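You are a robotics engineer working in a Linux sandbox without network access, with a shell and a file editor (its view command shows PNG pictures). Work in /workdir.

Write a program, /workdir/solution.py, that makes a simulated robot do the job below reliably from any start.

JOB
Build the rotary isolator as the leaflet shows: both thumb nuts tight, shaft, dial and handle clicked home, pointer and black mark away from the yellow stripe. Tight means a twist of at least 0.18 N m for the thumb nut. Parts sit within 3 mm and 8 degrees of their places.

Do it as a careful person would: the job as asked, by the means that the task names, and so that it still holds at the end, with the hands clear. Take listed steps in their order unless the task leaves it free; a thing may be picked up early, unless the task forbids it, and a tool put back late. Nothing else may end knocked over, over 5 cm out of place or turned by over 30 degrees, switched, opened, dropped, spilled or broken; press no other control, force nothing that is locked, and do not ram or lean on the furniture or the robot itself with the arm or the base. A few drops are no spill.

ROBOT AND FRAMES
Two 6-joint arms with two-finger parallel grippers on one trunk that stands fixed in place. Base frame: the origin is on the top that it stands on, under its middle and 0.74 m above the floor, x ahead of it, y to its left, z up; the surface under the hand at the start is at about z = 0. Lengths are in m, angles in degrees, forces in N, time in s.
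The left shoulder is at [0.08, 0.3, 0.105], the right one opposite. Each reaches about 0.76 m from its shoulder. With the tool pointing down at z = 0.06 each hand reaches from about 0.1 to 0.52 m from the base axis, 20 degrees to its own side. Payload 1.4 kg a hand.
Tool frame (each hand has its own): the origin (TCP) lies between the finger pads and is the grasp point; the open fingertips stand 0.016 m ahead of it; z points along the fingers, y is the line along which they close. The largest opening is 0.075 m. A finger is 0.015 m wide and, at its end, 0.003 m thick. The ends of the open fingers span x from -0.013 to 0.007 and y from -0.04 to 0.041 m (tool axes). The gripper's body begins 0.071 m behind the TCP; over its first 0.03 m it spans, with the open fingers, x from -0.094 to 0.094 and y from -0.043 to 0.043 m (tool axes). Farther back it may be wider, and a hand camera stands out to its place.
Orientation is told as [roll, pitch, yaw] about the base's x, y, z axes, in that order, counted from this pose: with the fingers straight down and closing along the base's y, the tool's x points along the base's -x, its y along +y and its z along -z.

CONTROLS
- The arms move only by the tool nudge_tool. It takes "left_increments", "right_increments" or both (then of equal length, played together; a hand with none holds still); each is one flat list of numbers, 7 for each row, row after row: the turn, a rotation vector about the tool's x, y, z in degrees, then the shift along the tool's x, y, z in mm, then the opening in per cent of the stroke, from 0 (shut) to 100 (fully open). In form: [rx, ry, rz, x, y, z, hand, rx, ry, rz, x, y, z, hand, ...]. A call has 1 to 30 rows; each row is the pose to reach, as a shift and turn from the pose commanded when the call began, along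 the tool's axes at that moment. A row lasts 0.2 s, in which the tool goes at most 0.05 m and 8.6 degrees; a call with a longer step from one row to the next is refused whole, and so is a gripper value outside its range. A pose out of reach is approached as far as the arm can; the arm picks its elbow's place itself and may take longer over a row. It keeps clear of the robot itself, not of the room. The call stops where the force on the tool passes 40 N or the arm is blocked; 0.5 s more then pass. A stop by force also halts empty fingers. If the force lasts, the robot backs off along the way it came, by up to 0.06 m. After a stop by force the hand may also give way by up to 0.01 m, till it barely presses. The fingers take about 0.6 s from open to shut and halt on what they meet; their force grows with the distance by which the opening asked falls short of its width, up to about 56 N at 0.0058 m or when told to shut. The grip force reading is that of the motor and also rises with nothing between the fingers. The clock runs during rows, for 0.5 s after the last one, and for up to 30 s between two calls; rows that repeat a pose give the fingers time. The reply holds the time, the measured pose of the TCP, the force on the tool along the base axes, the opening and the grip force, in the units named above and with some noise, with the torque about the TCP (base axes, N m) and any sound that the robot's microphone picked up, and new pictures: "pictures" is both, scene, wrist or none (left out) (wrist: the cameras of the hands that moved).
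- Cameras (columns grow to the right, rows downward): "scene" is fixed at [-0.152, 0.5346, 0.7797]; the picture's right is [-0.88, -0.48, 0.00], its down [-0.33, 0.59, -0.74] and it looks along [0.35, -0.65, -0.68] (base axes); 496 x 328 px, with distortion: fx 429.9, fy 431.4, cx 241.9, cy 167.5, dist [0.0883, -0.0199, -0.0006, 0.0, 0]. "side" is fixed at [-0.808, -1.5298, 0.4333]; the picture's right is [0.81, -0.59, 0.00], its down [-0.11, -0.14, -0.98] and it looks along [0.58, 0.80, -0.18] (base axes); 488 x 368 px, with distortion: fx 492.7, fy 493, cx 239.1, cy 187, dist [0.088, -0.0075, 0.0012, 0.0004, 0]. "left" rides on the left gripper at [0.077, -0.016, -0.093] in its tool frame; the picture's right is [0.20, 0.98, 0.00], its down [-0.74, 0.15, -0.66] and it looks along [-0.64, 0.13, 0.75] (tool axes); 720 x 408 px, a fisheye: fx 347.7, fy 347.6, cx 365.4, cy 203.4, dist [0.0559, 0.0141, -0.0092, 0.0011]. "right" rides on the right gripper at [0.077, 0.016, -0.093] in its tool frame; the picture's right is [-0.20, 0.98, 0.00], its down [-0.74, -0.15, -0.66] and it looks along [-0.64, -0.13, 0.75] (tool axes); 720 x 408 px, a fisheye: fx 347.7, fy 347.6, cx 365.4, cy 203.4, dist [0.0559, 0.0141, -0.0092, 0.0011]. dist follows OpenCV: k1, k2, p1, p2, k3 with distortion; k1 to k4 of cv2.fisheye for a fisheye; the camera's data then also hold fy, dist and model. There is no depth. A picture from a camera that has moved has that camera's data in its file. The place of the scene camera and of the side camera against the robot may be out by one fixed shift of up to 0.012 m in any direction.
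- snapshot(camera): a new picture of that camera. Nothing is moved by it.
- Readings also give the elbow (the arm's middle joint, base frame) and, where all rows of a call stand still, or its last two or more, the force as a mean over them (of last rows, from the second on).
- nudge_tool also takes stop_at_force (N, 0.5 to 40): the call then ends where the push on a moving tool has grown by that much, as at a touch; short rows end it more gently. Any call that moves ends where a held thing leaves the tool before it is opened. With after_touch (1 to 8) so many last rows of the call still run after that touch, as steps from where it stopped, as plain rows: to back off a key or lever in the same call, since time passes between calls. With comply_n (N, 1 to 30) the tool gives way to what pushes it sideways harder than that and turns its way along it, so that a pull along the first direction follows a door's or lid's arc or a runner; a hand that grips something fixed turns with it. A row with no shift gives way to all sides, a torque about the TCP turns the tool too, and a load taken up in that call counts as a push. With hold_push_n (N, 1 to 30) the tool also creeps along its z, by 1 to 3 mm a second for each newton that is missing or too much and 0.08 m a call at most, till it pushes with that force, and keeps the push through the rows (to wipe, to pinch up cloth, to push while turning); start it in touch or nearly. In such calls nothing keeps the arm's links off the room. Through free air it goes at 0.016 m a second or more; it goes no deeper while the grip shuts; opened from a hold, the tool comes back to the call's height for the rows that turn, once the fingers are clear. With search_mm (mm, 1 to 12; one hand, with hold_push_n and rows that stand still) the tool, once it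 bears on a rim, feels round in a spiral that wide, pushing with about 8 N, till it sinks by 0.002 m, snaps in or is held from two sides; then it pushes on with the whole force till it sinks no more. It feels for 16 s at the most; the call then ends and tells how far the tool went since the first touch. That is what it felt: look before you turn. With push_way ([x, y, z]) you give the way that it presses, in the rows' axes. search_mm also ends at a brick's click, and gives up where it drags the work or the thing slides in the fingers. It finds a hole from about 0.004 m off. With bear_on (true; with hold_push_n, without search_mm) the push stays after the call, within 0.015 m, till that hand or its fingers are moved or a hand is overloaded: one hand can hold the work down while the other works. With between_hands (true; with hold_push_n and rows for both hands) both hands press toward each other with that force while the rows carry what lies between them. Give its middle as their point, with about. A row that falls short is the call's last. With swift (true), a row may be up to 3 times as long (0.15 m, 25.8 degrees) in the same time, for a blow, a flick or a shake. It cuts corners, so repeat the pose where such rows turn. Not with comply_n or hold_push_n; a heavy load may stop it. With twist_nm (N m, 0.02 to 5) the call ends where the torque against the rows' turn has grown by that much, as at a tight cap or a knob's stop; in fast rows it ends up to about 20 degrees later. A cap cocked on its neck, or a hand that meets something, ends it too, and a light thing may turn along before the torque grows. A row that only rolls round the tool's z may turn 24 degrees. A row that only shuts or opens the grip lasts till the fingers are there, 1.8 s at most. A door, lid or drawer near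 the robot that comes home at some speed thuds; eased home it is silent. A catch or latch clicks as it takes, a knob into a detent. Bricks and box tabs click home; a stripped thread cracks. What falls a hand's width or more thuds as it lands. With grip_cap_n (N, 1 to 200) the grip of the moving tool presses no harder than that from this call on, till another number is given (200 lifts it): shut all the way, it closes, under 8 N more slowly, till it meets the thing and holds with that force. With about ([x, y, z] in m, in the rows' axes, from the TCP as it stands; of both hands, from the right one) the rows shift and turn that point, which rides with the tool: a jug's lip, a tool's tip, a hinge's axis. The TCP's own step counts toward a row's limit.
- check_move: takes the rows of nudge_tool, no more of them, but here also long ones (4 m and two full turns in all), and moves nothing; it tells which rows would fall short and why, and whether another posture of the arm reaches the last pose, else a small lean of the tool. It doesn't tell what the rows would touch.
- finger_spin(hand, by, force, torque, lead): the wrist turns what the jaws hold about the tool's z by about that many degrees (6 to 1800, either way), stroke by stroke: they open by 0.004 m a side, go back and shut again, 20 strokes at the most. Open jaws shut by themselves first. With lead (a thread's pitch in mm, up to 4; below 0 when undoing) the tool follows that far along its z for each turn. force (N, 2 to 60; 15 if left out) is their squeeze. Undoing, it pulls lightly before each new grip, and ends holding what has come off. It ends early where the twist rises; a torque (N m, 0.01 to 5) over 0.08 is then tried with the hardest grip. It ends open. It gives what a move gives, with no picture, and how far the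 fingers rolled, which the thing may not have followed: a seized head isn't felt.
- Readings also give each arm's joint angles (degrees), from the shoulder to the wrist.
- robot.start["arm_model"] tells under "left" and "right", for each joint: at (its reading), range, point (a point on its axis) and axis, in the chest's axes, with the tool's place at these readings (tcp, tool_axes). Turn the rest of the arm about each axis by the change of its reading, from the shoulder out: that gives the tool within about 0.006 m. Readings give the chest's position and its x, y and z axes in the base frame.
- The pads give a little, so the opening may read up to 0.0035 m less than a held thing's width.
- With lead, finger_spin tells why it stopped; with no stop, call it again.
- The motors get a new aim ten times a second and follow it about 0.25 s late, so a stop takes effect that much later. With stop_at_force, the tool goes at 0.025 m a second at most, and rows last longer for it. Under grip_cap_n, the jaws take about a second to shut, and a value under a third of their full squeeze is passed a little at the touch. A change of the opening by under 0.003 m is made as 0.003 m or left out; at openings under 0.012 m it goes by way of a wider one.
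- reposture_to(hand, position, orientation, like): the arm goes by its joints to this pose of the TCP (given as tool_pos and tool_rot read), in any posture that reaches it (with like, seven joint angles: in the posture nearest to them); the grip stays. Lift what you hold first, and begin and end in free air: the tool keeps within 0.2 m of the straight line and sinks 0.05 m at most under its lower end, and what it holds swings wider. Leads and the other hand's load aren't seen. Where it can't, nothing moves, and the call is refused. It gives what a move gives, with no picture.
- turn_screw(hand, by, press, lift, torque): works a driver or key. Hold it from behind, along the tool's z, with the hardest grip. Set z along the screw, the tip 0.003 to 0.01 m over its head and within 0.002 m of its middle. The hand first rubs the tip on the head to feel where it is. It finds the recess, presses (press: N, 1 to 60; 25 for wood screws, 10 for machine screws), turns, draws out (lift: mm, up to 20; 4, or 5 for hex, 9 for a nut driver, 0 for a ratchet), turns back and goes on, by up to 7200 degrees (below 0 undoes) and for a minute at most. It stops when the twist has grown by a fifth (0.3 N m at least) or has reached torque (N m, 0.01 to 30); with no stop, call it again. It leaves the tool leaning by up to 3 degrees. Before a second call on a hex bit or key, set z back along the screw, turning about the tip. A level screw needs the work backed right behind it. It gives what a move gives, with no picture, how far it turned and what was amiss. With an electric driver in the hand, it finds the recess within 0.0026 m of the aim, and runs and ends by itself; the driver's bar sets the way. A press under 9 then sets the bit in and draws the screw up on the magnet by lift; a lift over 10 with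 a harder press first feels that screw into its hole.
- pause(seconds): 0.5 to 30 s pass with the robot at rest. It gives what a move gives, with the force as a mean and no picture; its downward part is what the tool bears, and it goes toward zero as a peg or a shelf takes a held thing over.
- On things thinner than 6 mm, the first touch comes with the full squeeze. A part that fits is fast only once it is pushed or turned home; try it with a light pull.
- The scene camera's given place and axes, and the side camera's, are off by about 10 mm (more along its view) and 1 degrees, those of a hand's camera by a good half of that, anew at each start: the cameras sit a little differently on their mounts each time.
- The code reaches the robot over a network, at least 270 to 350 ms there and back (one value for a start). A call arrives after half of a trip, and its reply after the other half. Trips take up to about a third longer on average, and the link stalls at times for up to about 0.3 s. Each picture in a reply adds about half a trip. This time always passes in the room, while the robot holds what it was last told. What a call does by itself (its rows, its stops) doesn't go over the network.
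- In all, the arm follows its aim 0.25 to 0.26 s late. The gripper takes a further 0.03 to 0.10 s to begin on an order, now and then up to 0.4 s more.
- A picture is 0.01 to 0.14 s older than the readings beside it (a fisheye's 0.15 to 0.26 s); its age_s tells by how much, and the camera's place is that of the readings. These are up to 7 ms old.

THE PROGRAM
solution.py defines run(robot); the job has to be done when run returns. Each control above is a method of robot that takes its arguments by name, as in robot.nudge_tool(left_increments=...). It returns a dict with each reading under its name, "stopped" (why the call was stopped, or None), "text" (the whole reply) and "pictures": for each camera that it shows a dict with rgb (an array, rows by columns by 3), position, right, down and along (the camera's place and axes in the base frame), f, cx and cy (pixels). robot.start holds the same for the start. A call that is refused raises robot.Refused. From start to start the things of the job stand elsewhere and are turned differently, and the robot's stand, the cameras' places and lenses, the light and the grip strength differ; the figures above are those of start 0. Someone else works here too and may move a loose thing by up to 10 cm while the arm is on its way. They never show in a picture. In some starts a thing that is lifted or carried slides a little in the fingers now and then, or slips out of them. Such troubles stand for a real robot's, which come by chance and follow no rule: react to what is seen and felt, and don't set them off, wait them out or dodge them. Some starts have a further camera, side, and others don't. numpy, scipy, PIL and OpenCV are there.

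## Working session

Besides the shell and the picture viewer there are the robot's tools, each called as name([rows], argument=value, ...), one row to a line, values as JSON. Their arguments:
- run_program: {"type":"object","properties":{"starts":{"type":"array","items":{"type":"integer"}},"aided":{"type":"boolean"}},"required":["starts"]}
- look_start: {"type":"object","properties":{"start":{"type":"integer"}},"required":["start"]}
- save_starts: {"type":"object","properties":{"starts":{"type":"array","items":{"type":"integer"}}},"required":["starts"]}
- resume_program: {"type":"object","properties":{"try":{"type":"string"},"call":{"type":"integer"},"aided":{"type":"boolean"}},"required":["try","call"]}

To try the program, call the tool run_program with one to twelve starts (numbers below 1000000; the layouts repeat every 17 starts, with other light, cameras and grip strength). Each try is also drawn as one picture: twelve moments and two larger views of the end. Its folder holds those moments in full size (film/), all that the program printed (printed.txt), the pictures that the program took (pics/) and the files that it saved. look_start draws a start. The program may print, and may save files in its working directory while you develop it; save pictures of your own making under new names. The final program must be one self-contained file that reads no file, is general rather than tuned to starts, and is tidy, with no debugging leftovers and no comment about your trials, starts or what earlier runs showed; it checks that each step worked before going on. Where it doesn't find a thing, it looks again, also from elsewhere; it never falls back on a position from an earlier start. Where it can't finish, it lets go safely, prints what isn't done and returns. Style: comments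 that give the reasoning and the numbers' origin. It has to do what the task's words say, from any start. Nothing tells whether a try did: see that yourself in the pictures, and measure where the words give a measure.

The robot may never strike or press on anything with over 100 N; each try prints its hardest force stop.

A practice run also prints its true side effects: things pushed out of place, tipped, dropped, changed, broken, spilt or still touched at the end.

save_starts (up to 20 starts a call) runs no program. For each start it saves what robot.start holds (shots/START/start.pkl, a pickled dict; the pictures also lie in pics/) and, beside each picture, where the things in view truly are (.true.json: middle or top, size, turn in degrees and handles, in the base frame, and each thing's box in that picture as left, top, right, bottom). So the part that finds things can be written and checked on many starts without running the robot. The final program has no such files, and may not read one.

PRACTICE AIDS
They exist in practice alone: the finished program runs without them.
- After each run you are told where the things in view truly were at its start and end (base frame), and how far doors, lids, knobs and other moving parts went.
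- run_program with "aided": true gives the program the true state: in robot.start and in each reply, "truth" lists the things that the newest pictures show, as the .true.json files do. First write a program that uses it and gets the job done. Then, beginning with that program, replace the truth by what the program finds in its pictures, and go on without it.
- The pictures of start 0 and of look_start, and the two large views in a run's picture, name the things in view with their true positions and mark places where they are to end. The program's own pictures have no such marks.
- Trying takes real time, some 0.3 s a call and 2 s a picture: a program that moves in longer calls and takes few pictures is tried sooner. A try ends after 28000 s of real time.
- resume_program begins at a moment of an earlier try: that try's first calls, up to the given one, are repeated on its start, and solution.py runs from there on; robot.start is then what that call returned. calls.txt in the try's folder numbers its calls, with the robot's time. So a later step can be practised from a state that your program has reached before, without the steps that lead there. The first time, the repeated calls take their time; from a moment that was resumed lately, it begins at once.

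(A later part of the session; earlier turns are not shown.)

```bash
cd /workdir/dev/src; cat e_world.py
```

```text
# --------------------------------------------------------------------------- what is where

class Belief:
    """A Kalman filter over the arms' errors and the things' poses.  The values stay with their
    owners; a pose is corrected by a twist in its own frame."""

    def __init__(self):
        self.covariance, self.slots = np.zeros((0, 0)), {}

    def add(self, owner, name, spread):
        size = len(self.covariance)
        self.slots[owner, name] = np.arange(size, size + len(spread))
        self.covariance = np.pad(self.covariance, (0, len(spread)))
        self.loosen(owner, name, np.diag(spread ** 2))

    def loosen(self, owner, name, more, keep=1.0):
        """Keep this share of what ties a value down, and add to its uncertainty."""
        slots = self.slots[owner, name]
        self.covariance[slots] *= keep
        self.covariance[:, slots] *= keep
        self.covariance[np.ix_(slots, slots)] += more

    def turn(self, owner, name, by):
        """Tell a pose's uncertainty anew after its frame has been turned."""
        slots, change = self.slots[owner, name], adjoint(invert(by))
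        self.covariance[slots] = change @ self.covariance[slots]
        self.covariance[:, slots] = self.covariance[:, slots] @ change.T

    def rates(self, parts):
        """A measurement's dependence on all values, from its dependence on some."""
        out = np.zeros((6, len(self.covariance)))
        for key, block in parts.items():
            out[:, self.slots[key]] = block
        return out

    def spread_of(self, rates):
        return rates @ self.covariance @ rates.T

    def surprise(self, rates, offset, noise):
        return offset @ np.linalg.solve(self.spread_of(rates) + noise, offset)

    def correct(self, rates, offset, noise):
        gain = np.linalg.solve(self.spread_of(rates) + noise, rates @ self.covariance).T
        self.covariance -= gain @ rates @ self.covariance
        self.covariance = (self.covariance + self.covariance.T) / 2
        change = gain @ offset
        for (owner, name), slots in self.slots.items():
            value = getattr(owner, name)
            if value is not None:
                setattr(owner, name, value + change[slots] if value.ndim == 1 else value @ twist(change[slots]))


class Thing:
    """A part or an obstacle.  Its pose counts from its parent: the table (None), the arm that
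    holds it, or the base that it is built onto.  A thing not found has no pose."""

    def __init__(self, kind, shape, at=None):
        self.kind, self.shape, self.pose = kind, shape, at
        self.parent, self.seen, self.misses, self.tried, self.sought = None, 0, 0, [], False
        self.last = np.zeros(3)                 # where it was before it went missing

    @property
    def world(self):
        if self.parent is None:
            return self.pose
        return (self.parent.tool if isinstance(self.parent, Arm) else self.parent.world) @ self.pose

    @property
    def middle(self):
        return place(self.world, self.shape.middle[None])[0]


def upright_spread(at, mm, degrees):
    """Covariance of a pose whose spreads are told along the world's axes."""
    axes = np.kron(np.eye(2), at[:3, :3].T)
    return axes @ np.diag(spreads(mm, degrees) ** 2) @ axes.T


def match(sight, expected, covariance, start=None):
    """Fit a shape whose pose is only roughly known.  Its outline is first slid over the picture,
    at each size and turn that the covariance allows and that would move it by some pixels."""
    start = expected if start is None else start
    points, pixels, _ = sight.outline(start)
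    root = np.linalg.cholesky(covariance)
    moves = np.stack([sight.rates(start, points, pixels, way) @ root for way in np.eye(2)])
    drift = moves.mean(1, keepdims=True)
    _, warps, ways = np.linalg.svd((moves - drift).reshape(-1, 6) / len(pixels) ** 0.5, full_matrices=False)
    counts = np.minimum(warps[:3] // 1.2, (4, 2, 1))
    reach = 3 + 3 * norm(drift).max()
    tries = []
    for amounts in itertools.product(*(np.arange(-n, n + 1) * 2.4 / (n + 0.5) for n in counts)):
        view = start @ twist(root @ (np.array(amounts) @ ways[:3]))
        was, now = (place(v, sight.shape.points[sight.edges]).mean(0) for v in (start, view))
        tries.append(sight.slide(pose(at=was * norm(now) / norm(was) - now) @ view, reach))
    tries.sort(key=lambda t: -t[0])
    return max((Fit(sight, view, expected, 2 * covariance) for _, view in tries[:2]), key=lambda f: f.merit)


PARTS = ["base", "shaft", "brown deck", "black deck", "grey deck", "end plate", "dial", "handle",
         "cam", "cam", "cam", "bridge", "bridge", "bridge", "nut", "nut"]
# By how much a part may be turned about its upright axis and still be the same.
PERIOD = {"shaft": np.pi, "cam": np.pi, "bridge": np.pi, "end plate": np.pi, "nut": np.pi / 6}
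# Turns that leave a part's outline the same, so that only its marks tell them apart.
LIKE_TURNS = {"base": 2, "brown deck": 2, "black deck": 2, "grey deck": 2, "handle": 2, "dial": 4}
# What a search goes by: a part's main paint, the height of that paint and its narrow width.
PAINT = {"base": ("blue", 6, 90), "shaft": ("white", 5, 20), "brown deck": ("brown", 10, 56),
         "black deck": ("black", 10, 56), "grey deck": ("grey", 10, 56), "end plate": ("white", 6, 56),
         "dial": ("orange", 24, 56), "handle": ("red", 15, 38), "cam": ("white", 8, 19),
         "bridge": ("copper", 6, 10), "nut": ("black", 9, 26)}
GOOD_FIT = 0.55                                 # true fits have a merit of 0.6 to 0.95

CELL = 3.0                                      # the chart of the table
CHART = np.stack(np.meshgrid(np.arange(-200, 800, CELL), np.arange(-850, 700, CELL), [0.0]), -1)[:, :, 0]
# The leaflet is an A-frame 420 wide and 265 high that leans back by 193 from its front edge.
LEAFLET = Solids([[(x, y, z) for x in (-210, 210) for y, z in ((0, 0), (193, 0), (193, 265), (180, 265))]])
FINGER_OUTLINE_OPENING = 70.0


class World:
    """What the hand cameras have found out about the things, the table and the arms."""

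    def __init__(self, robot):
        self.arms = [Arm(robot, "right"), Arm(robot, "left")]
        self.things = [Thing(kind, SHAPES[kind]) for kind in PARTS]
        self.base, self.leaflet = self.things[0], None
        self.belief, self.glimpses, self.fences = Belief(), [], np.zeros((0, 3))
        self.table = np.zeros(CHART.shape[:2], bool)
        for arm in self.arms:
            # Readings are 2 to 6 degrees and some millimetres off, the camera 6 mm and half a degree.
            self.belief.add(arm, "errors", np.r_[[2.5 * DEG] * 6, 0.004, 0.004, 0.012, 0.012, spreads(8, 1.2)])
            self.belief.add(arm, "mount", spreads((4.5, 4.5, 7), 0.45))
            self.belief.add(arm, "rest", spreads(*self.REST))
            arm.finger_fits = 0
        for thing in self.things:
            self.belief.add(thing, "pose", spreads(1, 1))

    REST = (1.1, 0.32)                          # mm and degrees that the error model leaves over

    def put(self, thing, parent, at, mm, degrees):
        """Give a thing a new parent and pose, known this well along the parent's axes."""
        thing.parent, thing.pose, thing.misses = parent, at, 0
        self.belief.loosen(thing, "pose", upright_spread(at, mm, degrees), keep=0)

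    def found(self):
        return [t for t in self.things if t.pose is not None]

    def missing(self):
        return [t for t in self.things if t.pose is None]

    # ---- following known things

    def expect(self, arm, thing):
        """A thing's pose in the arm's camera, and how that depends on the filter's values."""
        in_hand = thing.pose if thing.parent is arm else invert(arm.tool) @ thing.world
        view = invert(arm.mount) @ in_hand
        parts = {(thing, "pose"): np.eye(6), (arm, "mount"): -adjoint(invert(view))}
        if thing.parent is not arm:
            parts[arm, "rest"] = -adjoint(invert(in_hand))
            parts[arm, "errors"] = parts[arm, "rest"] @ arm.sensitivity()
        if thing.parent is self.base:
            parts[self.base, "pose"] = adjoint(invert(thing.pose))
        return view, self.belief.rates(parts)

    def cover(self, arm, but=None, grow=0.4):
        """A test of which points of the camera's frame the fingers or other things hide."""
        camera = arm.tool @ arm.mount
        others = [(t.shape, invert(t.world) @ camera) for t in self.found() if t is not but]
        if self.leaflet is not None:
            others.append((LEAFLET, invert(self.leaflet) @ camera))

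        def hidden(points):
            out = fingers_hide(arm.mount[:3, 3], place(arm.mount, points), arm.opening, 1.0)
            rays = points / norm(points)[:, None]
            for shape, into in others:
                middle = (shape.middle - into[:3, 3]) @ into[:3, :3]
                near = np.flatnonzero(~out & (middle @ middle - (rays @ middle) ** 2 < (shape.radius + 2) ** 2))
                if len(near):
                    # Ending the sight lines short keeps things that only touch from hiding each other.
                    ends = points[near] - 4 * grow * rays[near]
                    out[near] = shape.hides(into[:3, 3], place(into, ends), grow)
            return out
        return hidden

    def take_in(self, arm, data):
        """Use a new picture: let the arm's leftover error fade with the way moved, learn the
        camera's mount from the fingers, and correct every known thing in view."""
        picture = Picture(data)
        kept = np.exp(-norm(arm.q - arm.q_looked) / 0.8) * 0.99
        arm.rest, arm.q_looked = twist(untwist(arm.rest) * kept), arm.q
        self.belief.loosen(arm, "rest", np.diag(spreads(*self.REST) ** 2) * (1 - kept ** 2), kept)
        if arm.finger_fits < 2 and arm.opening > FINGER_OUTLINE_OPENING:
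            self.find_mount(arm, picture)
        self.fits = {}
        for thing in sorted(self.found(), key=lambda t: (t.parent is not arm, -t.shape.radius)):
            if thing.parent is arm or not isinstance(thing.parent, Arm):
                self.follow(arm, picture, thing)
        return picture

    def find_mount(self, arm, picture):
        view = invert(arm.mount)
        rates = self.belief.rates({(arm, "mount"): -adjoint(arm.mount)})
        sight = Sight(picture, FingerOutline(arm.opening), view, lambda p: np.zeros(len(p), bool))
        fit = match(sight, view, self.belief.spread_of(rates))
        self.log("fingers", arm.side, fit)
        if fit.edge_merit > 0.5:
            self.belief.correct(rates, fit.offset, fit.noise)
            arm.finger_fits += 1

    def follow(self, arm, picture, thing):
        view, rates = self.expect(arm, thing)
        middle = place(view, thing.shape.middle[None])[0]
        if norm(middle) > 520 or middle[2] < 0:
            return
        sight = Sight(picture, thing.shape, view, self.cover(arm, thing))
        if len(sight.edges) < 25 or sight.share < (0.2 if thing.parent or thing is self.base else 0.55):
            return
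        doubt = self.belief.spread_of(rates) + np.diag(spreads(0.2, 0.3) ** 2)
        fit = match(sight, view, doubt)
        turn = self.better_turn(thing, fit)
        if turn:
            thing.pose = thing.pose @ shift(yaw=turn)
            self.belief.turn(thing, "pose", shift(yaw=turn))
            view, rates = self.expect(arm, thing)
            fit = Fit(sight, fit.view @ shift(yaw=turn), view, 2 * self.belief.spread_of(rates))
        surprise = self.belief.surprise(rates, fit.offset, fit.noise) if fit.merit else np.inf
        self.log(thing.kind, arm.side, fit, surprise, sight.share)
        # Parts in the fingers or on the base lie in shadow, where their edges are fainter.
        if fit.merit > GOOD_FIT + (0 if thing.parent else 0.06) and fit.edge_merit > 0.45 and surprise < 45:
            self.belief.correct(rates, fit.offset, fit.noise)
            self.fits[thing], thing.misses = fit, 0
            thing.seen += 1
        elif sight.share > 0.6 and np.trace(doubt[:3, :3]) < 12 ** 2:
            thing.misses += 1

    @staticmethod
    def better_turn(thing, fit):
        """The turn of a loose part, if any, at which its marks fit clearly better."""
        count = LIKE_TURNS.get(thing.kind, 1)
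        if thing.parent is not None or count == 1 or fit.edge_merit < 0.45:
            return 0
        merits = []
        for k in range(count):
            view = fit.view @ shift(yaw=k * 2 * np.pi / count)
            sight = Sight(fit.sight.picture, thing.shape, view, fit.sight.hidden)
            edges, _, marks = sight.merits(view, np.zeros((1, 2), int))
            merits.append(edges[0] + marks[0] if sight.shows_marks else np.nan)
        if np.isnan(merits[0]) or np.nanmax(merits) < merits[0] + 0.2:
            return 0
        return np.nanargmax(merits) * 2 * np.pi / count

    def refind(self, arm, picture, thing, mm, degrees):
        """Try a thing that a picture did not confirm once more, as if it had shifted this far."""
        if thing not in self.fits:
            before = self.belief.covariance.copy()
            self.belief.loosen(thing, "pose", np.diag(spreads(mm, degrees) ** 2))
            self.follow(arm, picture, thing)
            if thing not in self.fits:
                self.belief.covariance = before
        return thing in self.fits

    # ---- finding things

    def charted(self, arm, camera, z=0.0):
        """Pixels of the chart's cells at this height, and which of them the camera has in view."""
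        points = place(invert(camera), CHART + [0, 0, z])
        pixels, reach = arm.lens.project(points), norm(points)
        return pixels, arm.lens.shows(pixels) & (reach < 650) & (camera[2, 3] > 0.42 * reach)

    def finger_mask(self, arm):
        mask = np.zeros(arm.lens.size[::-1], np.uint8)
        for corners, side in itertools.product(FINGER.corner_sets, (1, -1)):
            points = place(invert(arm.mount), (corners + [0, arm.opening / 2, 0]) * [1, side, 1])
            cv2.fillConvexPoly(mask, cv2.convexHull(arm.lens.project(points).astype(np.int32)), 1)
        return cv2.dilate(mask, np.ones((13, 13)))

    def leads(self, arm, picture, kind):
        """Places on the table where a patch of the kind's paint lies, ringed by bare table."""
        paint, height, width = PAINT[kind]
        pixels, shown = self.charted(arm, arm.tool @ arm.mount, height)
        shown &= sample(self.finger_mask(arm), pixels, cv2.INTER_NEAREST) == 0
        likeness = picture.likeness(paint)
        if kind == "base":
            likeness = np.maximum(likeness, 0.6 * picture.likeness("black"))
        patch = cv2.GaussianBlur(sample(likeness.astype(np.float32), pixels) * shown, (0, 0), 0.33 * width / CELL)
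        bare = np.where(shown, sample(picture.table.astype(np.float32), pixels), np.float32(0.5))
        size = np.ptp(SHAPES[kind].corners[:, :2], axis=0).max() / CELL
        ring = cv2.GaussianBlur(bare, (0, 0), size)
        merit = patch * np.minimum(ring / 0.55, 1) ** 2
        shown &= norm(CHART - (arm.tool @ arm.mount)[:3, 3]) < 520
        rows, columns = np.nonzero((merit == cv2.dilate(merit, np.ones((int(size), int(size))))) & (merit > 0.2) & shown)
        spots = CHART[rows, columns][np.argsort(-merit[rows, columns])]
        taken = [t for t in self.found() if not isinstance(t.parent, Arm)]
        for shape, at in [(t.shape, t.world) for t in taken] + [(LEAFLET, self.leaflet)]:
            if at is not None:
                spots = spots[shape.distance(place(invert(at), spots + [0, 0, 3])) > 6]
        return spots[:6]

    @staticmethod
    def ringed(fit):
        """Whether bare table shows round a part, as it does not round a drawing on the leaflet."""
        picture, shape = fit.sight.picture, fit.sight.shape
        ring = place(fit.view, shape.ring[~shape.hides(invert(fit.view)[:3, 3], shape.ring, 1.5)])
        pixels = picture.lens.project(ring[~fit.sight.hidden(ring)])
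        columns, rows = pixels[picture.lens.shows(pixels)].astype(int).T
        return picture.table[rows, columns].sum() > 0.5 * len(rows)

    def try_at(self, arm, picture, thing, spot):
        """Best fit of a thing standing about at the spot, at any turn; returns fit and pose."""
        into, hidden = invert(arm.tool @ arm.mount), self.cover(arm, thing)
        period, step = PERIOD.get(thing.kind, 2 * np.pi), 12 * DEG if thing.shape.radius > 35 else 15 * DEG
        reach = (6 + 0.3 * thing.shape.radius) * arm.lens.focal[0] / norm(place(into, spot[None])[0])
        tries = []
        for yaw in np.arange(0, period - 1e-6, step):
            at = shift(*spot[:2], yaw=yaw)
            sight = Sight(picture, thing.shape, into @ at, hidden, most=200)
            if sight.share > 0.6 and len(sight.edges) > 20:
                tries.append((*sight.slide(into @ at, reach), at))
        results = []
        for merit, view, at in sorted(tries, key=lambda t: -t[0])[:3]:
            if merit > 0.3:
                foot = (invert(into) @ view)[:3, 3]
                at[:2, 3] = (foot - (foot - invert(into)[:3, 3]) * foot[2] / (foot[2] - invert(into)[2, 3]))[:2]
                self.put(thing, None, at, (4, 4, 0.15), (0.1, 0.1, 7))
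                view, rates = self.expect(arm, thing)
                sight = Sight(picture, thing.shape, view, hidden)
                if len(sight.edges) > 20:
                    # The lead came from this very picture, so only size and tilt are in doubt.
                    sure = self.belief.spread_of(rates)
                    across = np.c_[np.cross(view[:3, :3].T @ view[:3, 3] / norm(view[:3, 3]), np.eye(3)), np.zeros((3, 3))]
                    sure -= sure @ across.T @ np.linalg.solve(across @ sure @ across.T + 16 * np.eye(3), across @ sure)
                    results.append((match(sight, view, sure), at))
        thing.pose = None
        return max(results, key=lambda r: r[0].merit, default=(None, None))

    def search(self, arm, picture):
        """Look in a picture for the things that are missing."""
        kinds = list(dict.fromkeys(t.kind for t in self.missing()))
        for kind in kinds:
            for spot in self.leads(arm, picture, kind):
                thing = next((t for t in self.missing() if t.kind == kind), None)
                if thing is None:
                    break
                fit, at = self.try_at(arm, picture, thing, spot)
                if fit is None:
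                    continue
                self.log("new " + kind, arm.side, fit, spot=spot)
                if fit.merit > GOOD_FIT + 0.1 and fit.edge_merit > 0.66 and fit.sight.share > 0.6 and self.ringed(fit):
                    self.put(thing, None, at, (60, 60, 0.15), (0.1, 0.1, 30))
                    self.belief.correct(self.expect(arm, thing)[1], fit.offset, fit.noise)
                    self.fits[thing], thing.seen, thing.sought = fit, 1, False

    def glimpse(self, arm, picture, anew=True):
        """Chart a picture's bare table; while the calibration is young, all earlier ones anew."""
        clear = self.finger_mask(arm) == 0
        self.glimpses.append((arm, arm.q, (clear * (1 + picture.table)).astype(np.uint8)))
        if anew:
            self.table, self.viewed = np.zeros((2,) + CHART.shape[:2], bool)
        for arm, q, mask in self.glimpses[0 if anew else -1:]:
            pixels, shown = self.charted(arm, arm.tool_at(q) @ invert(arm.rest) @ arm.mount)
            state = sample(mask, pixels, cv2.INTER_NEAREST) * shown
            self.viewed |= state > 0
            self.table |= cv2.morphologyEx((state == 2).astype(np.uint8), cv2.MORPH_OPEN, np.ones((9, 9))) > 0
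        # The table is convex and the arms stand on it.  Beyond its edges walls and cupboards may
        # rise, so the edges are fences, except those behind the robot.
        hull = ConvexHull(np.vstack([CHART[self.table], [a.shoulder for a in self.arms]])[:, :2])
        self.fences = hull.equations[hull.equations[:, 0] > -0.35]
        self.on_table = (CHART[::2, ::2, :2] @ hull.equations[:, :2].T + hull.equations[:, 2]).max(2) < -15

    def find_leaflet(self):
        """The leaflet is a 420 mm front edge with bare table before it and none behind."""
        covered = (self.viewed & ~self.table)[::2, ::2] & self.on_table
        chart = covered.astype(np.float32) - self.table[::2, ::2]
        x, y = np.meshgrid(*[np.arange(-45, 46) * 2 * CELL] * 2)
        best = (0.0,)
        for yaw in np.arange(-180, 180, 2) * DEG:
            u, v = x * np.cos(yaw) + y * np.sin(yaw), y * np.cos(yaw) - x * np.sin(yaw)
            behind = (np.abs(u) < 210) & (v > 0) & (v < 70)
            before = (np.abs(u) < 250) & (v < 0) & (v > -40)
            beside = (np.abs(u) > 210) & (np.abs(u) < 260) & (v > 0) & (v < 25)
            template = (behind / behind.sum() - (before | beside) / (before | beside).sum()).astype(np.float32)
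            merit = cv2.filter2D(chart, -1, template, borderType=cv2.BORDER_CONSTANT)
            row, column = np.unravel_index(merit.argmax(), merit.shape)
            best = max(best, (merit[row, column], *CHART[2 * row, 2 * column, :2], yaw))
        self.log("leaflet", None, None, best)
        if best[0] > 1.1:                       # 2 is a perfect match, and 1 one side of it
            self.leaflet = shift(best[1], best[2], yaw=best[3])

    def log(self, *a, **k):
        pass
```

```bash
cd /workdir/dev/src; cat c_arm.py f_moves.py
```

```text
# --------------------------------------------------------------------------- arms

JOINTS = [0, 1, 3, 4, 5, 6]                     # the third of the seven readings is no joint
ROW_MM, ROW_TURN = 36.0, 7.5 * DEG              # a row may take 50 mm and 8.6 degrees
JOINT_MARGIN = 1.5 * DEG
STICTION = np.array([0.02, 0.18, 0.09, 0.25, 0.17, 0.28]) * DEG     # how far behind its aim a joint stays


class Arm:
    """One arm: its kinematics, what has been learnt of their errors, and its calls.

    `q` always means joint angles as the motors read them.  The true joints differ from them by
    offsets and by sag under gravity, and the arm's foot is shifted and tilted: these are its 6, 4
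    and 6 `errors`.  `rest` is what that model leaves over near the present posture, and `mount`
    is the true place of the camera on the hand."""

    def __init__(self, robot, side):
        self.robot, self.side = robot, side
        start, model = robot.start, robot.start["arm_model"][side]
        chest = frame(np.array(start["chest axes"]).T, np.array(start["chest position"]) * 1000)
        self.home = np.array(model["at"])[JOINTS] * DEG
        self.low, self.high = (np.array(model["range"])[JOINTS] * DEG + [JOINT_MARGIN, -JOINT_MARGIN]).T
        self.pivots = place(chest, np.array(model["point"])[JOINTS] * 1000)
        self.axes = np.array(model["axis"])[JOINTS] @ chest[:3, :3].T
        self.axes /= norm(self.axes)[:, None]
        self.home_tool = chest @ frame(np.array(model["tool_axes"]).T, np.array(model["tcp"]) * 1000)
        self.shoulder = self.pivots[0] * [1, 1, 0]
        self.errors, self.rest = np.zeros(16), pose()
        self.command, self.held, self.width, self.slack, self.heard = 100.0, None, 0.0, np.zeros(6), ""
        self.note(start)
        camera = start["pictures"][side]
        axes = np.c_[camera["right"], camera["down"], camera["along"]]
        self.mount = invert(self.read) @ frame(axes, np.array(camera["position"]) * 1000)
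        self.lens, self.q_looked = Lens(camera), self.q

    # ---- kinematics; all of it takes stacks of postures

    def chain(self, q):
        """Tool pose, joint pivots and joint axes at these angles."""
        angle = np.asarray(q) - self.home
        m = np.broadcast_to(np.eye(4), angle.shape[:-1] + (4, 4))
        pivots, axes = [], []
        for i, (pivot, axis) in enumerate(zip(self.pivots, self.axes)):
            pivots.append(m[..., :3, :3] @ pivot + m[..., :3, 3])
            axes.append(m[..., :3, :3] @ axis)
            k = np.zeros((4, 4))
            k[:3, :3], k[:3, 3] = skew(axis), np.cross(pivot, axis)
            a = angle[..., i, None, None]
            m = m @ (np.eye(4) + np.sin(a) * k + (1 - np.cos(a)) * (k @ k))
        return m @ self.home_tool, np.stack(pivots, -2), np.stack(axes, -2)

    def loads(self, q):
        """Rough gravity torques (N m) on joints 2 to 5, for links of 0.7 to 1.3 kg."""
        tool, pivots, axes = self.chain(q)
        weights = [((pivots[..., 1, :] + pivots[..., 2, :]) / 2, 0.013, 1),
                   ((pivots[..., 2, :] + pivots[..., 3, :]) / 2, 0.010, 2),
                   (pivots[..., 4, :], 0.007, 3), ((pivots[..., 5, :] + tool[..., :3, 3]) / 2, 0.007, 5)]
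        return np.stack([sum(w * (np.cross(UP, c - pivots[..., j, :]) * axes[..., j, :]).sum(-1)
                             for c, w, link in weights if link >= j) for j in range(1, 5)], -1)

    def true_joints(self, q):
        out = q + self.errors[:6]
        out[..., 1:5] += self.errors[6:10] * self.loads(q)
        return out

    @property
    def foot(self):
        return pose(at=self.shoulder) @ twist(self.errors[10:]) @ pose(at=-self.shoulder)

    def tool_at(self, q):
        return self.foot @ self.chain(self.true_joints(q))[0] @ self.rest

    def sensitivity(self):
        """How the true tool pose (a twist in its own frame) depends on `errors`."""
        tool, pivots, axes = self.chain(self.true_joints(self.q))
        rates = np.c_[np.cross(axes, tool[:3, 3] - pivots) @ tool[:3, :3], axes @ tool[:3, :3]].T
        return np.c_[rates, rates[:, 1:5] * self.loads(self.q), adjoint(invert(tool) @ pose(at=self.shoulder))]

    def descend_on(self, goals, q, rounds, low=-np.inf, high=np.inf, turn_weight=200.0):
        """Damped Newton steps on the plain chain; returns the angles and what is still missing."""
        weight = np.r_[1, 1, 1, [turn_weight] * 3]
        for _ in range(rounds):
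            tool, pivots, axes = self.chain(q)
            miss = untwist(goals @ invert(tool))
            miss[..., :3] = goals[..., :3, 3] - tool[..., :3, 3]
            miss *= weight
            if np.abs(miss).max() < 0.02:
                break
            rates = np.concatenate([np.cross(axes, tool[..., None, :3, 3] - pivots), axes], -1) * weight
            pull = (rates @ miss[..., None])[..., 0]
            rates = rates * ~((q <= low) & (pull < 0) | (q >= high) & (pull > 0))[..., None]
            normal = rates @ np.swapaxes(rates, -1, -2) + 10 * np.eye(6)
            step = np.linalg.solve(normal, rates @ miss[..., None])[..., 0]
            q = np.clip(q + step * np.minimum(1, 0.5 / (np.abs(step).max(-1, keepdims=True) + 1e-9)), low, high)
        return q, norm(miss)

    def solve(self, goals, seed=None, turn_weight=200.0):
        """Angles that bring the true tool to the goals, and whether they get there."""
        goals = invert(self.foot) @ goals @ invert(self.rest)
        if seed is None:
            wrist = place(goals, np.array([[-43.0, 0, -150]]))[..., 0, :] - self.shoulder
            q = np.broadcast_to(self.home, goals.shape[:-2] + (6,)).copy()
            bearing, mirror = np.arctan2(wrist[..., 1], wrist[..., 0]), np.sign(self.axes[0, 2])
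            q[..., 0] = mirror * bearing
            q[..., 5] = mirror * wrap(bearing - np.arctan2(-goals[..., 0, 1], goals[..., 1, 1]))
            q = self.descend_on(goals, q, 8)[0]
        else:
            q = np.broadcast_to(seed, goals.shape[:-2] + (6,))
        for rounds in (6, 3):
            off = self.true_joints(q) - q
            q, miss = self.descend_on(goals, np.clip(q, self.low, self.high) + off, rounds,
                                      self.low + off, self.high + off, turn_weight)
            q = q - off
        return q, miss < 0.5

    @property
    def tool(self):
        return self.tool_at(self.q)

    # ---- calls

    def note(self, reply):
        """Take over the readings of a reply."""
        def get(name):
            return np.array(reply[f"{self.side}_{name}"], float)

        turn = Rotation.from_euler("xyz", get("tool_rot"), degrees=True).as_matrix()
        self.read = frame(turn @ FINGERS_DOWN, get("tool_pos") * 1000)
        # The pose is told more finely than the angles, so these are refined to match it.
        self.q = self.descend_on(self.read, get("joint angles")[JOINTS] * DEG, 4)[0]
        self.aim = self.read
        self.opening, self.force = float(get("width")) * 1000, get("contact_force")
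        self.reply = reply
        self.heard += " ".join(line for line in reply.get("text", "").splitlines() if "heard" in line)

    def rows(self, poses):
        steps = untwist(invert(self.aim) @ poses)
        for last, turn in zip(steps[:, 3:], steps[1:, 3:]):
            if norm(turn - last) > np.pi:       # go on past half a turn rather than flip over
                turn *= 1 - 2 * np.pi / norm(turn)
        return np.c_[steps[:, 3:] / DEG, steps[:, :3], np.full(len(steps), self.command)]

    def play(self, path, still=0, picture=False, pressing=False, opening=None, at_row=None, **options):
        """Run through the postures, a row each, then stand for `still` rows.  The fingers go to
        the `opening`, if any, `at_row` or else at the end.  Returns whether all rows ran.  Rows count
        from the pose last commanded, which is taken to be the one measured: that works off
        friction and sag.  Only while `pressing` do the two differ."""
        poses, before = self.chain(np.vstack([path] + [path[-1:]] * still))[0], self.q
        commands = np.full(len(poses), self.command)
        if opening is not None:
            commands[len(path) if at_row is None else at_row:] = min(100.0, 100 * opening / STROKE)
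        while len(poses):
            # Rotation vectors stretch as they grow; a new call begins before a step gets too long.
            rows = self.rows(poses[:30])
            far = norm(np.diff(rows[:, :3], axis=0, prepend=0)) > (25 if options.get("swift") else 8.5)
            count = max(1, far.argmax()) if far.any() else len(far)
            rows[:count, 6], self.command = commands[:count], commands[count - 1]
            now, poses, commands = poses[:count], poses[count:], commands[count:]
            arguments = {f"{self.side}_increments": rows[:count].round(3).ravel().tolist(), **options}
            if picture and not len(poses):
                arguments["pictures"] = "wrist"
            self.note(self.robot.nudge_tool(**arguments))
            if self.reply["stopped"]:
                return False
            if pressing or len(poses):
                self.aim = now[-1]
        moved = np.abs(self.q - before) > 0.04 * DEG
        last = path[-1] - (path[-2] if len(path) > 1 else before)
        self.slack = np.where(moved, np.sign(last) * STICTION, (self.slack + path[-1] - before).clip(-STICTION, STICTION))
        return True

    def eased(self, q):
        """What to ask for so that the joints, with their friction, stop at q."""
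        way = q - self.q
        return q + (np.abs(way) > 0.04 * DEG) * (np.sign(way) * STICTION - self.slack)

    def between(self, a, b, pace=1.0):
        """Postures from a (left out) to b, evenly spaced and no more than a row apart."""
        fine = self.chain(np.linspace(a, b, 9))[0]
        steps = untwist(invert(fine[:-1]) @ fine[1:])
        rows = 8 * max(norm(steps[:, :3]).max() / ROW_MM, norm(steps[:, 3:]).max() / ROW_TURN) / pace
        return np.linspace(a, b, int(rows) + 2)[1:]

    def line(self, goal, step):
        """Postures on the straight way of the true tool to the goal, or None if out of reach."""
        tool = self.tool
        way = untwist(invert(tool) @ goal)
        count = int(max(norm(way[:3]) / step, norm(way[3:]) / ROW_TURN)) + 1
        path, reached = self.solve(tool @ twist(np.linspace(0 * way, way, count + 1)[1:]), self.q)
        return path if reached.all() else None


# --------------------------------------------------------------------------- moving about

FAR = 30.0                                      # gaps beyond this are not worked out
LINK_RADIUS = 48.0
SPOTS = CHART[::12, ::12].reshape(-1, 3)
# The robot's own fixtures: the camera pole at the origin, and each arm's plate and column.
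FIXTURES = Solids([np.vstack([raised(oval(105, sides=8), 0, 60), raised(oval(70, x=-60, sides=8), 450)])]
                  + [raised(outline + [60, y], foot, top) for y in (-300, 300) for outline, foot, top in
                     ((rect(72, 200), 0, 5), (oval(80, sides=8), 0, 70), (oval(104, sides=8), 70, 135))])


class Trouble(Exception):
    """A step did not work; the state of things has been noted, so it can be tried anew."""


class Mover(World):
    """Plans and makes moves that keep clear of everything known."""

    def __init__(self, robot):
        super().__init__(robot)
        self.robot, self.surveyed = robot, False
        self.random = np.random.default_rng(0)
        # Postures with the hand up and its camera looking down, to choose views and detours from.
        low, high = np.array([[-125, -50, 40, -20, 30, -115], [125, 60, 150, 85, 150, 115]]) * DEG
        for arm in self.arms:
            q = self.random.uniform(low, high, (100000, 6))
            tool = in_lots(arm.tool_at, q, 5000)
            camera = tool @ arm.mount
            arm.park = arm.home
            arm.postures = q[(camera[:, 2, 2] < -0.72) & (camera[:, 2, 3] < 370) & (tool[:, 2, 3] > 110)]
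        for arm in self.arms:
            self.glimpse(arm, self.take_in(arm, robot.start["pictures"][arm.side]))

    def other(self, arm):
        return self.arms[arm is self.arms[0]]

    @staticmethod
    def links(arm, q):
        """Points along upper arm, forearm and wrist."""
        pivots = place(arm.foot, arm.chain(arm.true_joints(q))[1])
        share = np.array([0.25, 0.5, 0.75, 1.0])[:, None]
        return np.concatenate([pivots[..., i, None, :] * (1 - share) + pivots[..., i + 1, None, :] * share
                               for i in range(1, 5)], -2)

    @staticmethod
    def hand_gap(in_hand, shape, opening):
        """Gap between the gripper and a shape at each of these poses in the tool's frame."""
        gap = np.full(len(in_hand), FAR)
        near = hand_distance(place(in_hand, shape.middle[None])[:, 0], opening) < shape.radius + FAR
        if near.any():
            tips = hand_points(opening)
            tips = tips[tips[:, 2] > -12]
            gap[near] = np.minimum(hand_distance(place(in_hand[near], shape.hull_points), opening).min(1),
                                   shape.distance(place(invert(in_hand[near]), tips)).min(1))
        return np.minimum(gap, FAR)

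    @staticmethod
    def part_gap(poses, shape, other):
        """Gap between a shape at each of these poses in another's frame, and that other."""
        gap = np.full(len(poses), FAR)
        near = other.distance(place(poses, shape.middle[None])[:, 0]) < shape.radius + FAR
        if near.any():
            gap[near] = np.minimum(other.distance(place(poses[near], shape.hull_points)).min(1),
                                   shape.distance(place(invert(poses[near]), other.hull_points)).min(1))
        return np.minimum(gap, FAR)

    @staticmethod
    def own_gap(arm, q, opening):
        """Gap of a hand to the robot's fixtures and to its own shoulder.  The robot's check of
        moves keeps the camera 55 mm from the upper arm's axis, and the palm 80 mm from the front
        of the shoulder; it goes by the readings."""
        gripper = hand_points(opening)
        gripper, true = gripper[gripper[:, 0] < 10][::3], arm.tool_at(q)
        tool, pivots, _ = arm.chain(q)
        points = place(tool, np.vstack([arm.mount[:3, 3], gripper])) - pivots[:, 1:2]
        bone = pivots[:, 2:3] - pivots[:, 1:2]
        off = norm(points - bone * np.clip((points * bone).sum(-1, keepdims=True) / norm(bone[0]) ** 2, 0, 1))
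        front = arm.shoulder + (pivots[:, 1] - pivots[:, 0]) * [2.2, 2.2, 0] + 112 * UP
        return np.min([off[:, 0] - 52, off[:, 1:].min(1) - 35,
                       norm(place(tool, np.array([[-37.0, 0, -66]]))[:, 0] - front) - 76,
                       FIXTURES.distance(place(true, gripper)).min(1) - 3,
                       FIXTURES.distance((true @ arm.mount)[:, :3, 3]) - 18], axis=0)

    def room_gap(self, arm, q, opening, load=None, parked=False):
        """Gap of the arm to the robot, and to the leaflet and the fences less 10 mm for what the
        chart may be off.  The other arm counts as it stands, or as parked."""
        tools, gaps = arm.tool_at(q), [self.own_gap(arm, q, opening)]
        hand, links = place(tools, hand_points(opening)[::3]), self.links(arm, q)
        if load is not None:
            part = place(tools @ load[1], load[0].hull_points[::6])
            gaps.append(FIXTURES.distance(part + 2 * UP).min(1))
            hand = np.concatenate([hand, part], 1)
        other = self.other(arm)
        stands = other.park if parked else other.q
        theirs = cKDTree(np.vstack([self.links(other, stands), place(other.tool_at(stands), hand_points(STROKE)[::3])]))
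        gaps += [theirs.query(hand[:, ::4])[0].min(1) - LINK_RADIUS - 10, theirs.query(links)[0].min(1) - 2 * LINK_RADIUS - 10]
        for points, radius in ((hand, 10), (links, LINK_RADIUS + 10)):
            gaps.append(-(points[..., :2] @ self.fences[:, :2].T + self.fences[:, 2]).max((1, 2)) - radius)
            if self.leaflet is not None:
                gaps.append(LEAFLET.distance(place(invert(self.leaflet), points)).min(1) - radius)
        if not self.surveyed:
            # Until the table is known, stay over the height of any part and near the shoulder.
            gaps += [hand[..., 2].min(1) - 115, 370 - norm(hand[..., :2] - arm.shoulder[:2]).max(1)]
        return np.min(gaps, axis=0)

    def things_gap(self, tools, opening, ignore=(), load=None):
        """Gap of the gripper, and of its load (shape, pose in hand), to the things."""
        gap = np.full(len(tools), FAR)
        for thing in self.found():
            if thing not in ignore and not isinstance(thing.parent, Arm):
                at = thing.world
                gap = np.minimum(gap, self.hand_gap(invert(tools) @ at, thing.shape, opening))
                if load is not None:
                    gap = np.minimum(gap, self.part_gap(invert(at) @ tools @ load[1], load[0], thing.shape))
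        return gap

    def gap(self, arm, q):
        """Gap of the arm as it is, with what it holds, to everything."""
        if len(q) > LOT:
            return in_lots(lambda some: self.gap(arm, some), q)
        load = arm.held and (arm.held.shape, arm.held.pose)
        tools, lowest = arm.tool_at(q), hand_points(arm.opening)
        if load:
            lowest = np.vstack([lowest, place(load[1], load[0].corners)])
        return np.min([self.room_gap(arm, q, arm.opening, load), self.things_gap(tools, arm.opening, (), load),
                       place(tools, lowest)[..., 2].min(1)], axis=0)

    def route(self, arm, goal, start=None, margin=14.0):
        """Corners of a free way to a posture, or None.  It goes straight in the joints if it
        can, else back along the fingers, across and in, else round by some raised posture."""
        start = arm.q if start is None else start
        ends = np.array([start, goal])
        end_gaps, end_places = self.gap(arm, ends), arm.tool_at(ends)[:, :3, 3]
        known = {}

        def free(a, b):
            key = a.tobytes() + b.tobytes()
            if key not in known:
                q = arm.between(a, b, pace=0.4)
                # Near either end the way may be as narrow as it is there.
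                away = norm(arm.tool_at(q)[:, None, :3, 3] - end_places)
                needed = end_gaps - 1.5 + 0.1 * np.maximum(away - 30, 0) + np.clip(-end_gaps, 0, 0.4 * away)
                needed = np.minimum(needed.min(1), margin)
                known[key] = all((self.gap(arm, q[k::3]) >= needed[k::3]).all() for k in range(min(3, len(q))))
            return known[key]

        def raised_by(q, height):
            goal = shift(z=max(height - 55, 0)) @ arm.tool_at(q) @ shift(z=-min(height, 55))
            return arm.solve(goal, q, turn_weight=20.0)[0] if height else q

        heights = (0, 25, 55, 90, 130)
        outs, ins = ([raised_by(q, h) for h in heights] for q in ends)
        pairs = sorted(itertools.product(range(len(heights)), repeat=2), key=sum)
        ways = [[outs[i], ins[j]] for i, j in pairs]
        detours = arm.postures[np.argsort(norm(arm.postures - start) + norm(arm.postures - goal))[:300]]
        detours = detours[self.gap(arm, detours) > margin][::3][:25]
        ways += [[outs[i], via, ins[j]] for i, j in ((1, 1), (3, 1), (1, 3), (3, 3), (0, 0)) for via in detours]
        refusals = 0
        for way in ways:
            corners = [start] + way + [goal]
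            corners = [start] + [b for a, b in zip(corners, corners[1:]) if a is not b and norm(a - b) > 0]
            if refusals < 12 and all(free(a, b) for a, b in zip(corners, corners[1:])):
                if self.allowed(arm, corners):
                    return corners
                refusals += 1
        return None

    def accepts(self, arm, goal):
        """Whether the robot would let the tool go to this pose, coming from well outside."""
        q = arm.solve(goal)[0]
        outside = [np.r_[p[0], arm.home[1:5], p[5]] for p in (arm.q, q)]
        outside[1][0] = np.clip(q[0], -50 * DEG, 50 * DEG)
        return not self.near_robot(arm, q[None]) or self.allowed(arm, [arm.q, *outside, q], "another posture")

    @staticmethod
    def near_robot(arm, q):
        hand = place(arm.tool_at(q), BODY_POINTS)
        return min(norm(hand[..., :2] - spot).min() for spot in (arm.shoulder[:2], np.zeros(2))) < 125

    def allowed(self, arm, corners, or_else="every row"):
        """Whether the robot's own check passes the way; it is asked only near the robot."""
        q = np.vstack([arm.between(a, b) for a, b in zip(corners, corners[1:])] or corners)
        if not self.near_robot(arm, q):
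            return True
        rows = arm.rows(arm.chain(q[::-(len(q) // 30 + 1)][::-1])[0])
        try:
            reply = self.robot.check_move(**{f"{arm.side}_increments": rows.round(3).ravel().tolist()})
        except self.robot.Refused:
            return True
        self.log("check", None, None, reply["text"][:200])
        return "every row is in reach" in reply["text"] or or_else in reply["text"]

    def follow_route(self, arm, corners, look=False, **options):
        """Go along the corners, resting a row at each so that the lagging arm does not cut it."""
        legs = [arm.between(a, b) for a, b in zip(corners, corners[1:])] or [corners[0][None]]
        path = np.vstack([np.vstack([leg, leg[-1:]]) for leg in legs])
        return self.step(arm, path, look=look, **options)

    def step(self, arm, path, look=False, still=0, **options):
        """Run a path, with a picture at its end if asked; that has to wait for the arm to rest."""
        if not arm.play(path, max(still, 2 * look), look, **options):
            raise Trouble(f"the {arm.side} arm was stopped: {arm.reply['stopped']}")
        if look:
            return self.take_in(arm, arm.reply["pictures"][arm.side])

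    def look(self, arm):
        return self.step(arm, arm.q[None], look=True)

    def rest(self, arm):
        """Park an arm out of the other's way."""
        if norm(arm.q - arm.park) > 3 * DEG:
            corners = self.route(arm, arm.park)
            if corners:
                self.follow_route(arm, corners)

    def choose_park(self, arm):
        """A raised posture on the arm's own side, well clear of everything."""
        choice = np.vstack([arm.home, arm.postures])
        hand = place(arm.tool_at(choice), BODY_POINTS)
        aside = (hand[..., 1] * np.sign(arm.shoulder[1])).min(1) > 210
        choice = choice[aside & (norm(hand[..., :2] - arm.shoulder[:2]).min(1) > 130)]
        arm.park = choice[np.argmax(np.minimum(self.gap(arm, choice), 28) - norm(choice - arm.home))]

    def view(self, arm, spots, worth, farthest=460.0):
        """Take a picture from the posture that shows most of what the spots are worth.
        Returns it and which spots it shows."""
        mask = cv2.dilate(self.finger_mask(arm), np.ones((41, 41)))

        def sharpness(q):
            cameras = arm.tool_at(q) @ arm.mount
            points = place(invert(cameras), spots)
            pixels, reach = arm.lens.project(points), norm(points)
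            shown = arm.lens.shows(pixels, 45) & (reach < farthest) & (cameras[:, 2:3, 3] > 0.62 * reach)
            return (shown & (sample(mask, pixels, cv2.INTER_NEAREST) == 0)) * (1.3 - 0.6 * reach / farthest)

        merit = in_lots(lambda q: sharpness(q) @ worth, arm.postures) * (1 - 0.05 * norm(arm.postures - arm.q))
        order = np.argsort(-merit)
        for group in np.array_split(order, 10):
            group = group[(merit[group] > 0) & (self.gap(arm, arm.postures[group]) > 18)]
            for i in group[:3]:
                corners = self.route(arm, arm.postures[i])
                if corners:
                    return self.follow_route(arm, corners, look=True), sharpness(arm.postures[i:i + 1])[0] > 0
        return None, None

    def survey(self, wanted, worth, arms, pictures):
        """Look over the table until `wanted()` holds, each time at what is worth most of the
        SPOTS; their worth falls as they are seen."""
        nearer = np.argmin([norm(SPOTS - arm.shoulder) for arm in self.arms], axis=0)
        own = {arm: nearer == i for i, arm in enumerate(self.arms)}
        arm = arms[0]
        for _ in range(pictures):
            if wanted():
                break
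            beyond = (SPOTS[:, :2] @ self.fences[:, :2].T + self.fences[:, 2]).max(1) > 100
            arm = max(arms, key=lambda a: (worth * ~beyond)[own[a]].sum() * (2 if a is arm else 1))
            if self.surveyed:
                self.rest(self.other(arm))
            keep = worth > 0.01 * worth.max()
            picture, shown = self.view(arm, SPOTS[keep], (worth * np.where(beyond, 0.3, 1))[keep])
            if picture is None:
                worth[own[arm]] *= 0.3
                continue
            worth[np.flatnonzero(keep)[shown]] *= 0.12
            self.drop_doubtful()
            self.search(arm, picture)
            self.glimpse(arm, picture, anew=not self.surveyed)
        return wanted()

    def within_reach(self):
        """Worth of the SPOTS for a search of the whole table."""
        reach = np.min([norm(SPOTS - arm.shoulder) for arm in self.arms], axis=0)
        return np.clip((620 - reach) / 150, 0, 1) * np.clip((SPOTS[:, 0] + 80) / 160, 0, 1)

    def leave_leaflet(self, arm):
        """A hand may start under the leaflet's sloping board.  It then first draws out along the
        board without turning, as any other move could catch it."""
        if self.leaflet is None:
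            return
        way = self.leaflet[:3, 0] * np.sign((invert(self.leaflet) @ arm.tool)[0, 3])
        tools = pose(at=np.outer(np.arange(0, 160, 10), way)) @ arm.tool
        gaps = LEAFLET.distance(place(invert(self.leaflet) @ tools, hand_points(arm.opening))).min(1)
        self.log("leave", None, None, gaps)
        for tool in tools[np.argmax(gaps > 45):0:-1] if gaps[0] < 30 else []:
            path = arm.line(tool, 10.0)
            if path is not None:
                self.step(arm, path, still=1)
                break

    def explore(self):
        """Find the leaflet and the parts.  One arm goes first: the other stays where it is until
        the leaflet, which may stand right beside it, is on the chart."""
        worth = self.within_reach()
        for pictures in (6, 2, 2):
            self.survey(lambda: False, worth, self.arms[:1], pictures)
            self.find_leaflet()
            if self.leaflet is not None:
                break
        self.leave_leaflet(self.arms[1])
        self.survey(lambda: False, worth, self.arms[::-1], 3)
        self.survey(lambda: not self.missing() and all(t.seen > 1 for t in self.things if t.shape.radius > 40),
                    worth, self.arms[::-1], 10)
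        self.find_leaflet()
        self.surveyed = True
        for arm in self.arms:
            self.choose_park(arm)

    def look_for(self, wanted, around):
        """Search round a place, then everywhere."""
        near = np.exp(-0.5 * (norm(SPOTS - around * [1, 1, 0]) / 80) ** 2)
        return self.survey(wanted, near, self.arms, 4) or self.survey(wanted, self.within_reach(), self.arms, 12)

    def drop_doubtful(self, misses=2):
        """A loose thing that pictures fail to show where it should be is missing again."""
        for thing in self.found():
            if thing.parent is None and thing.misses >= min(misses, thing.seen):
                thing.last, thing.pose = thing.pose[:3, 3], None
```

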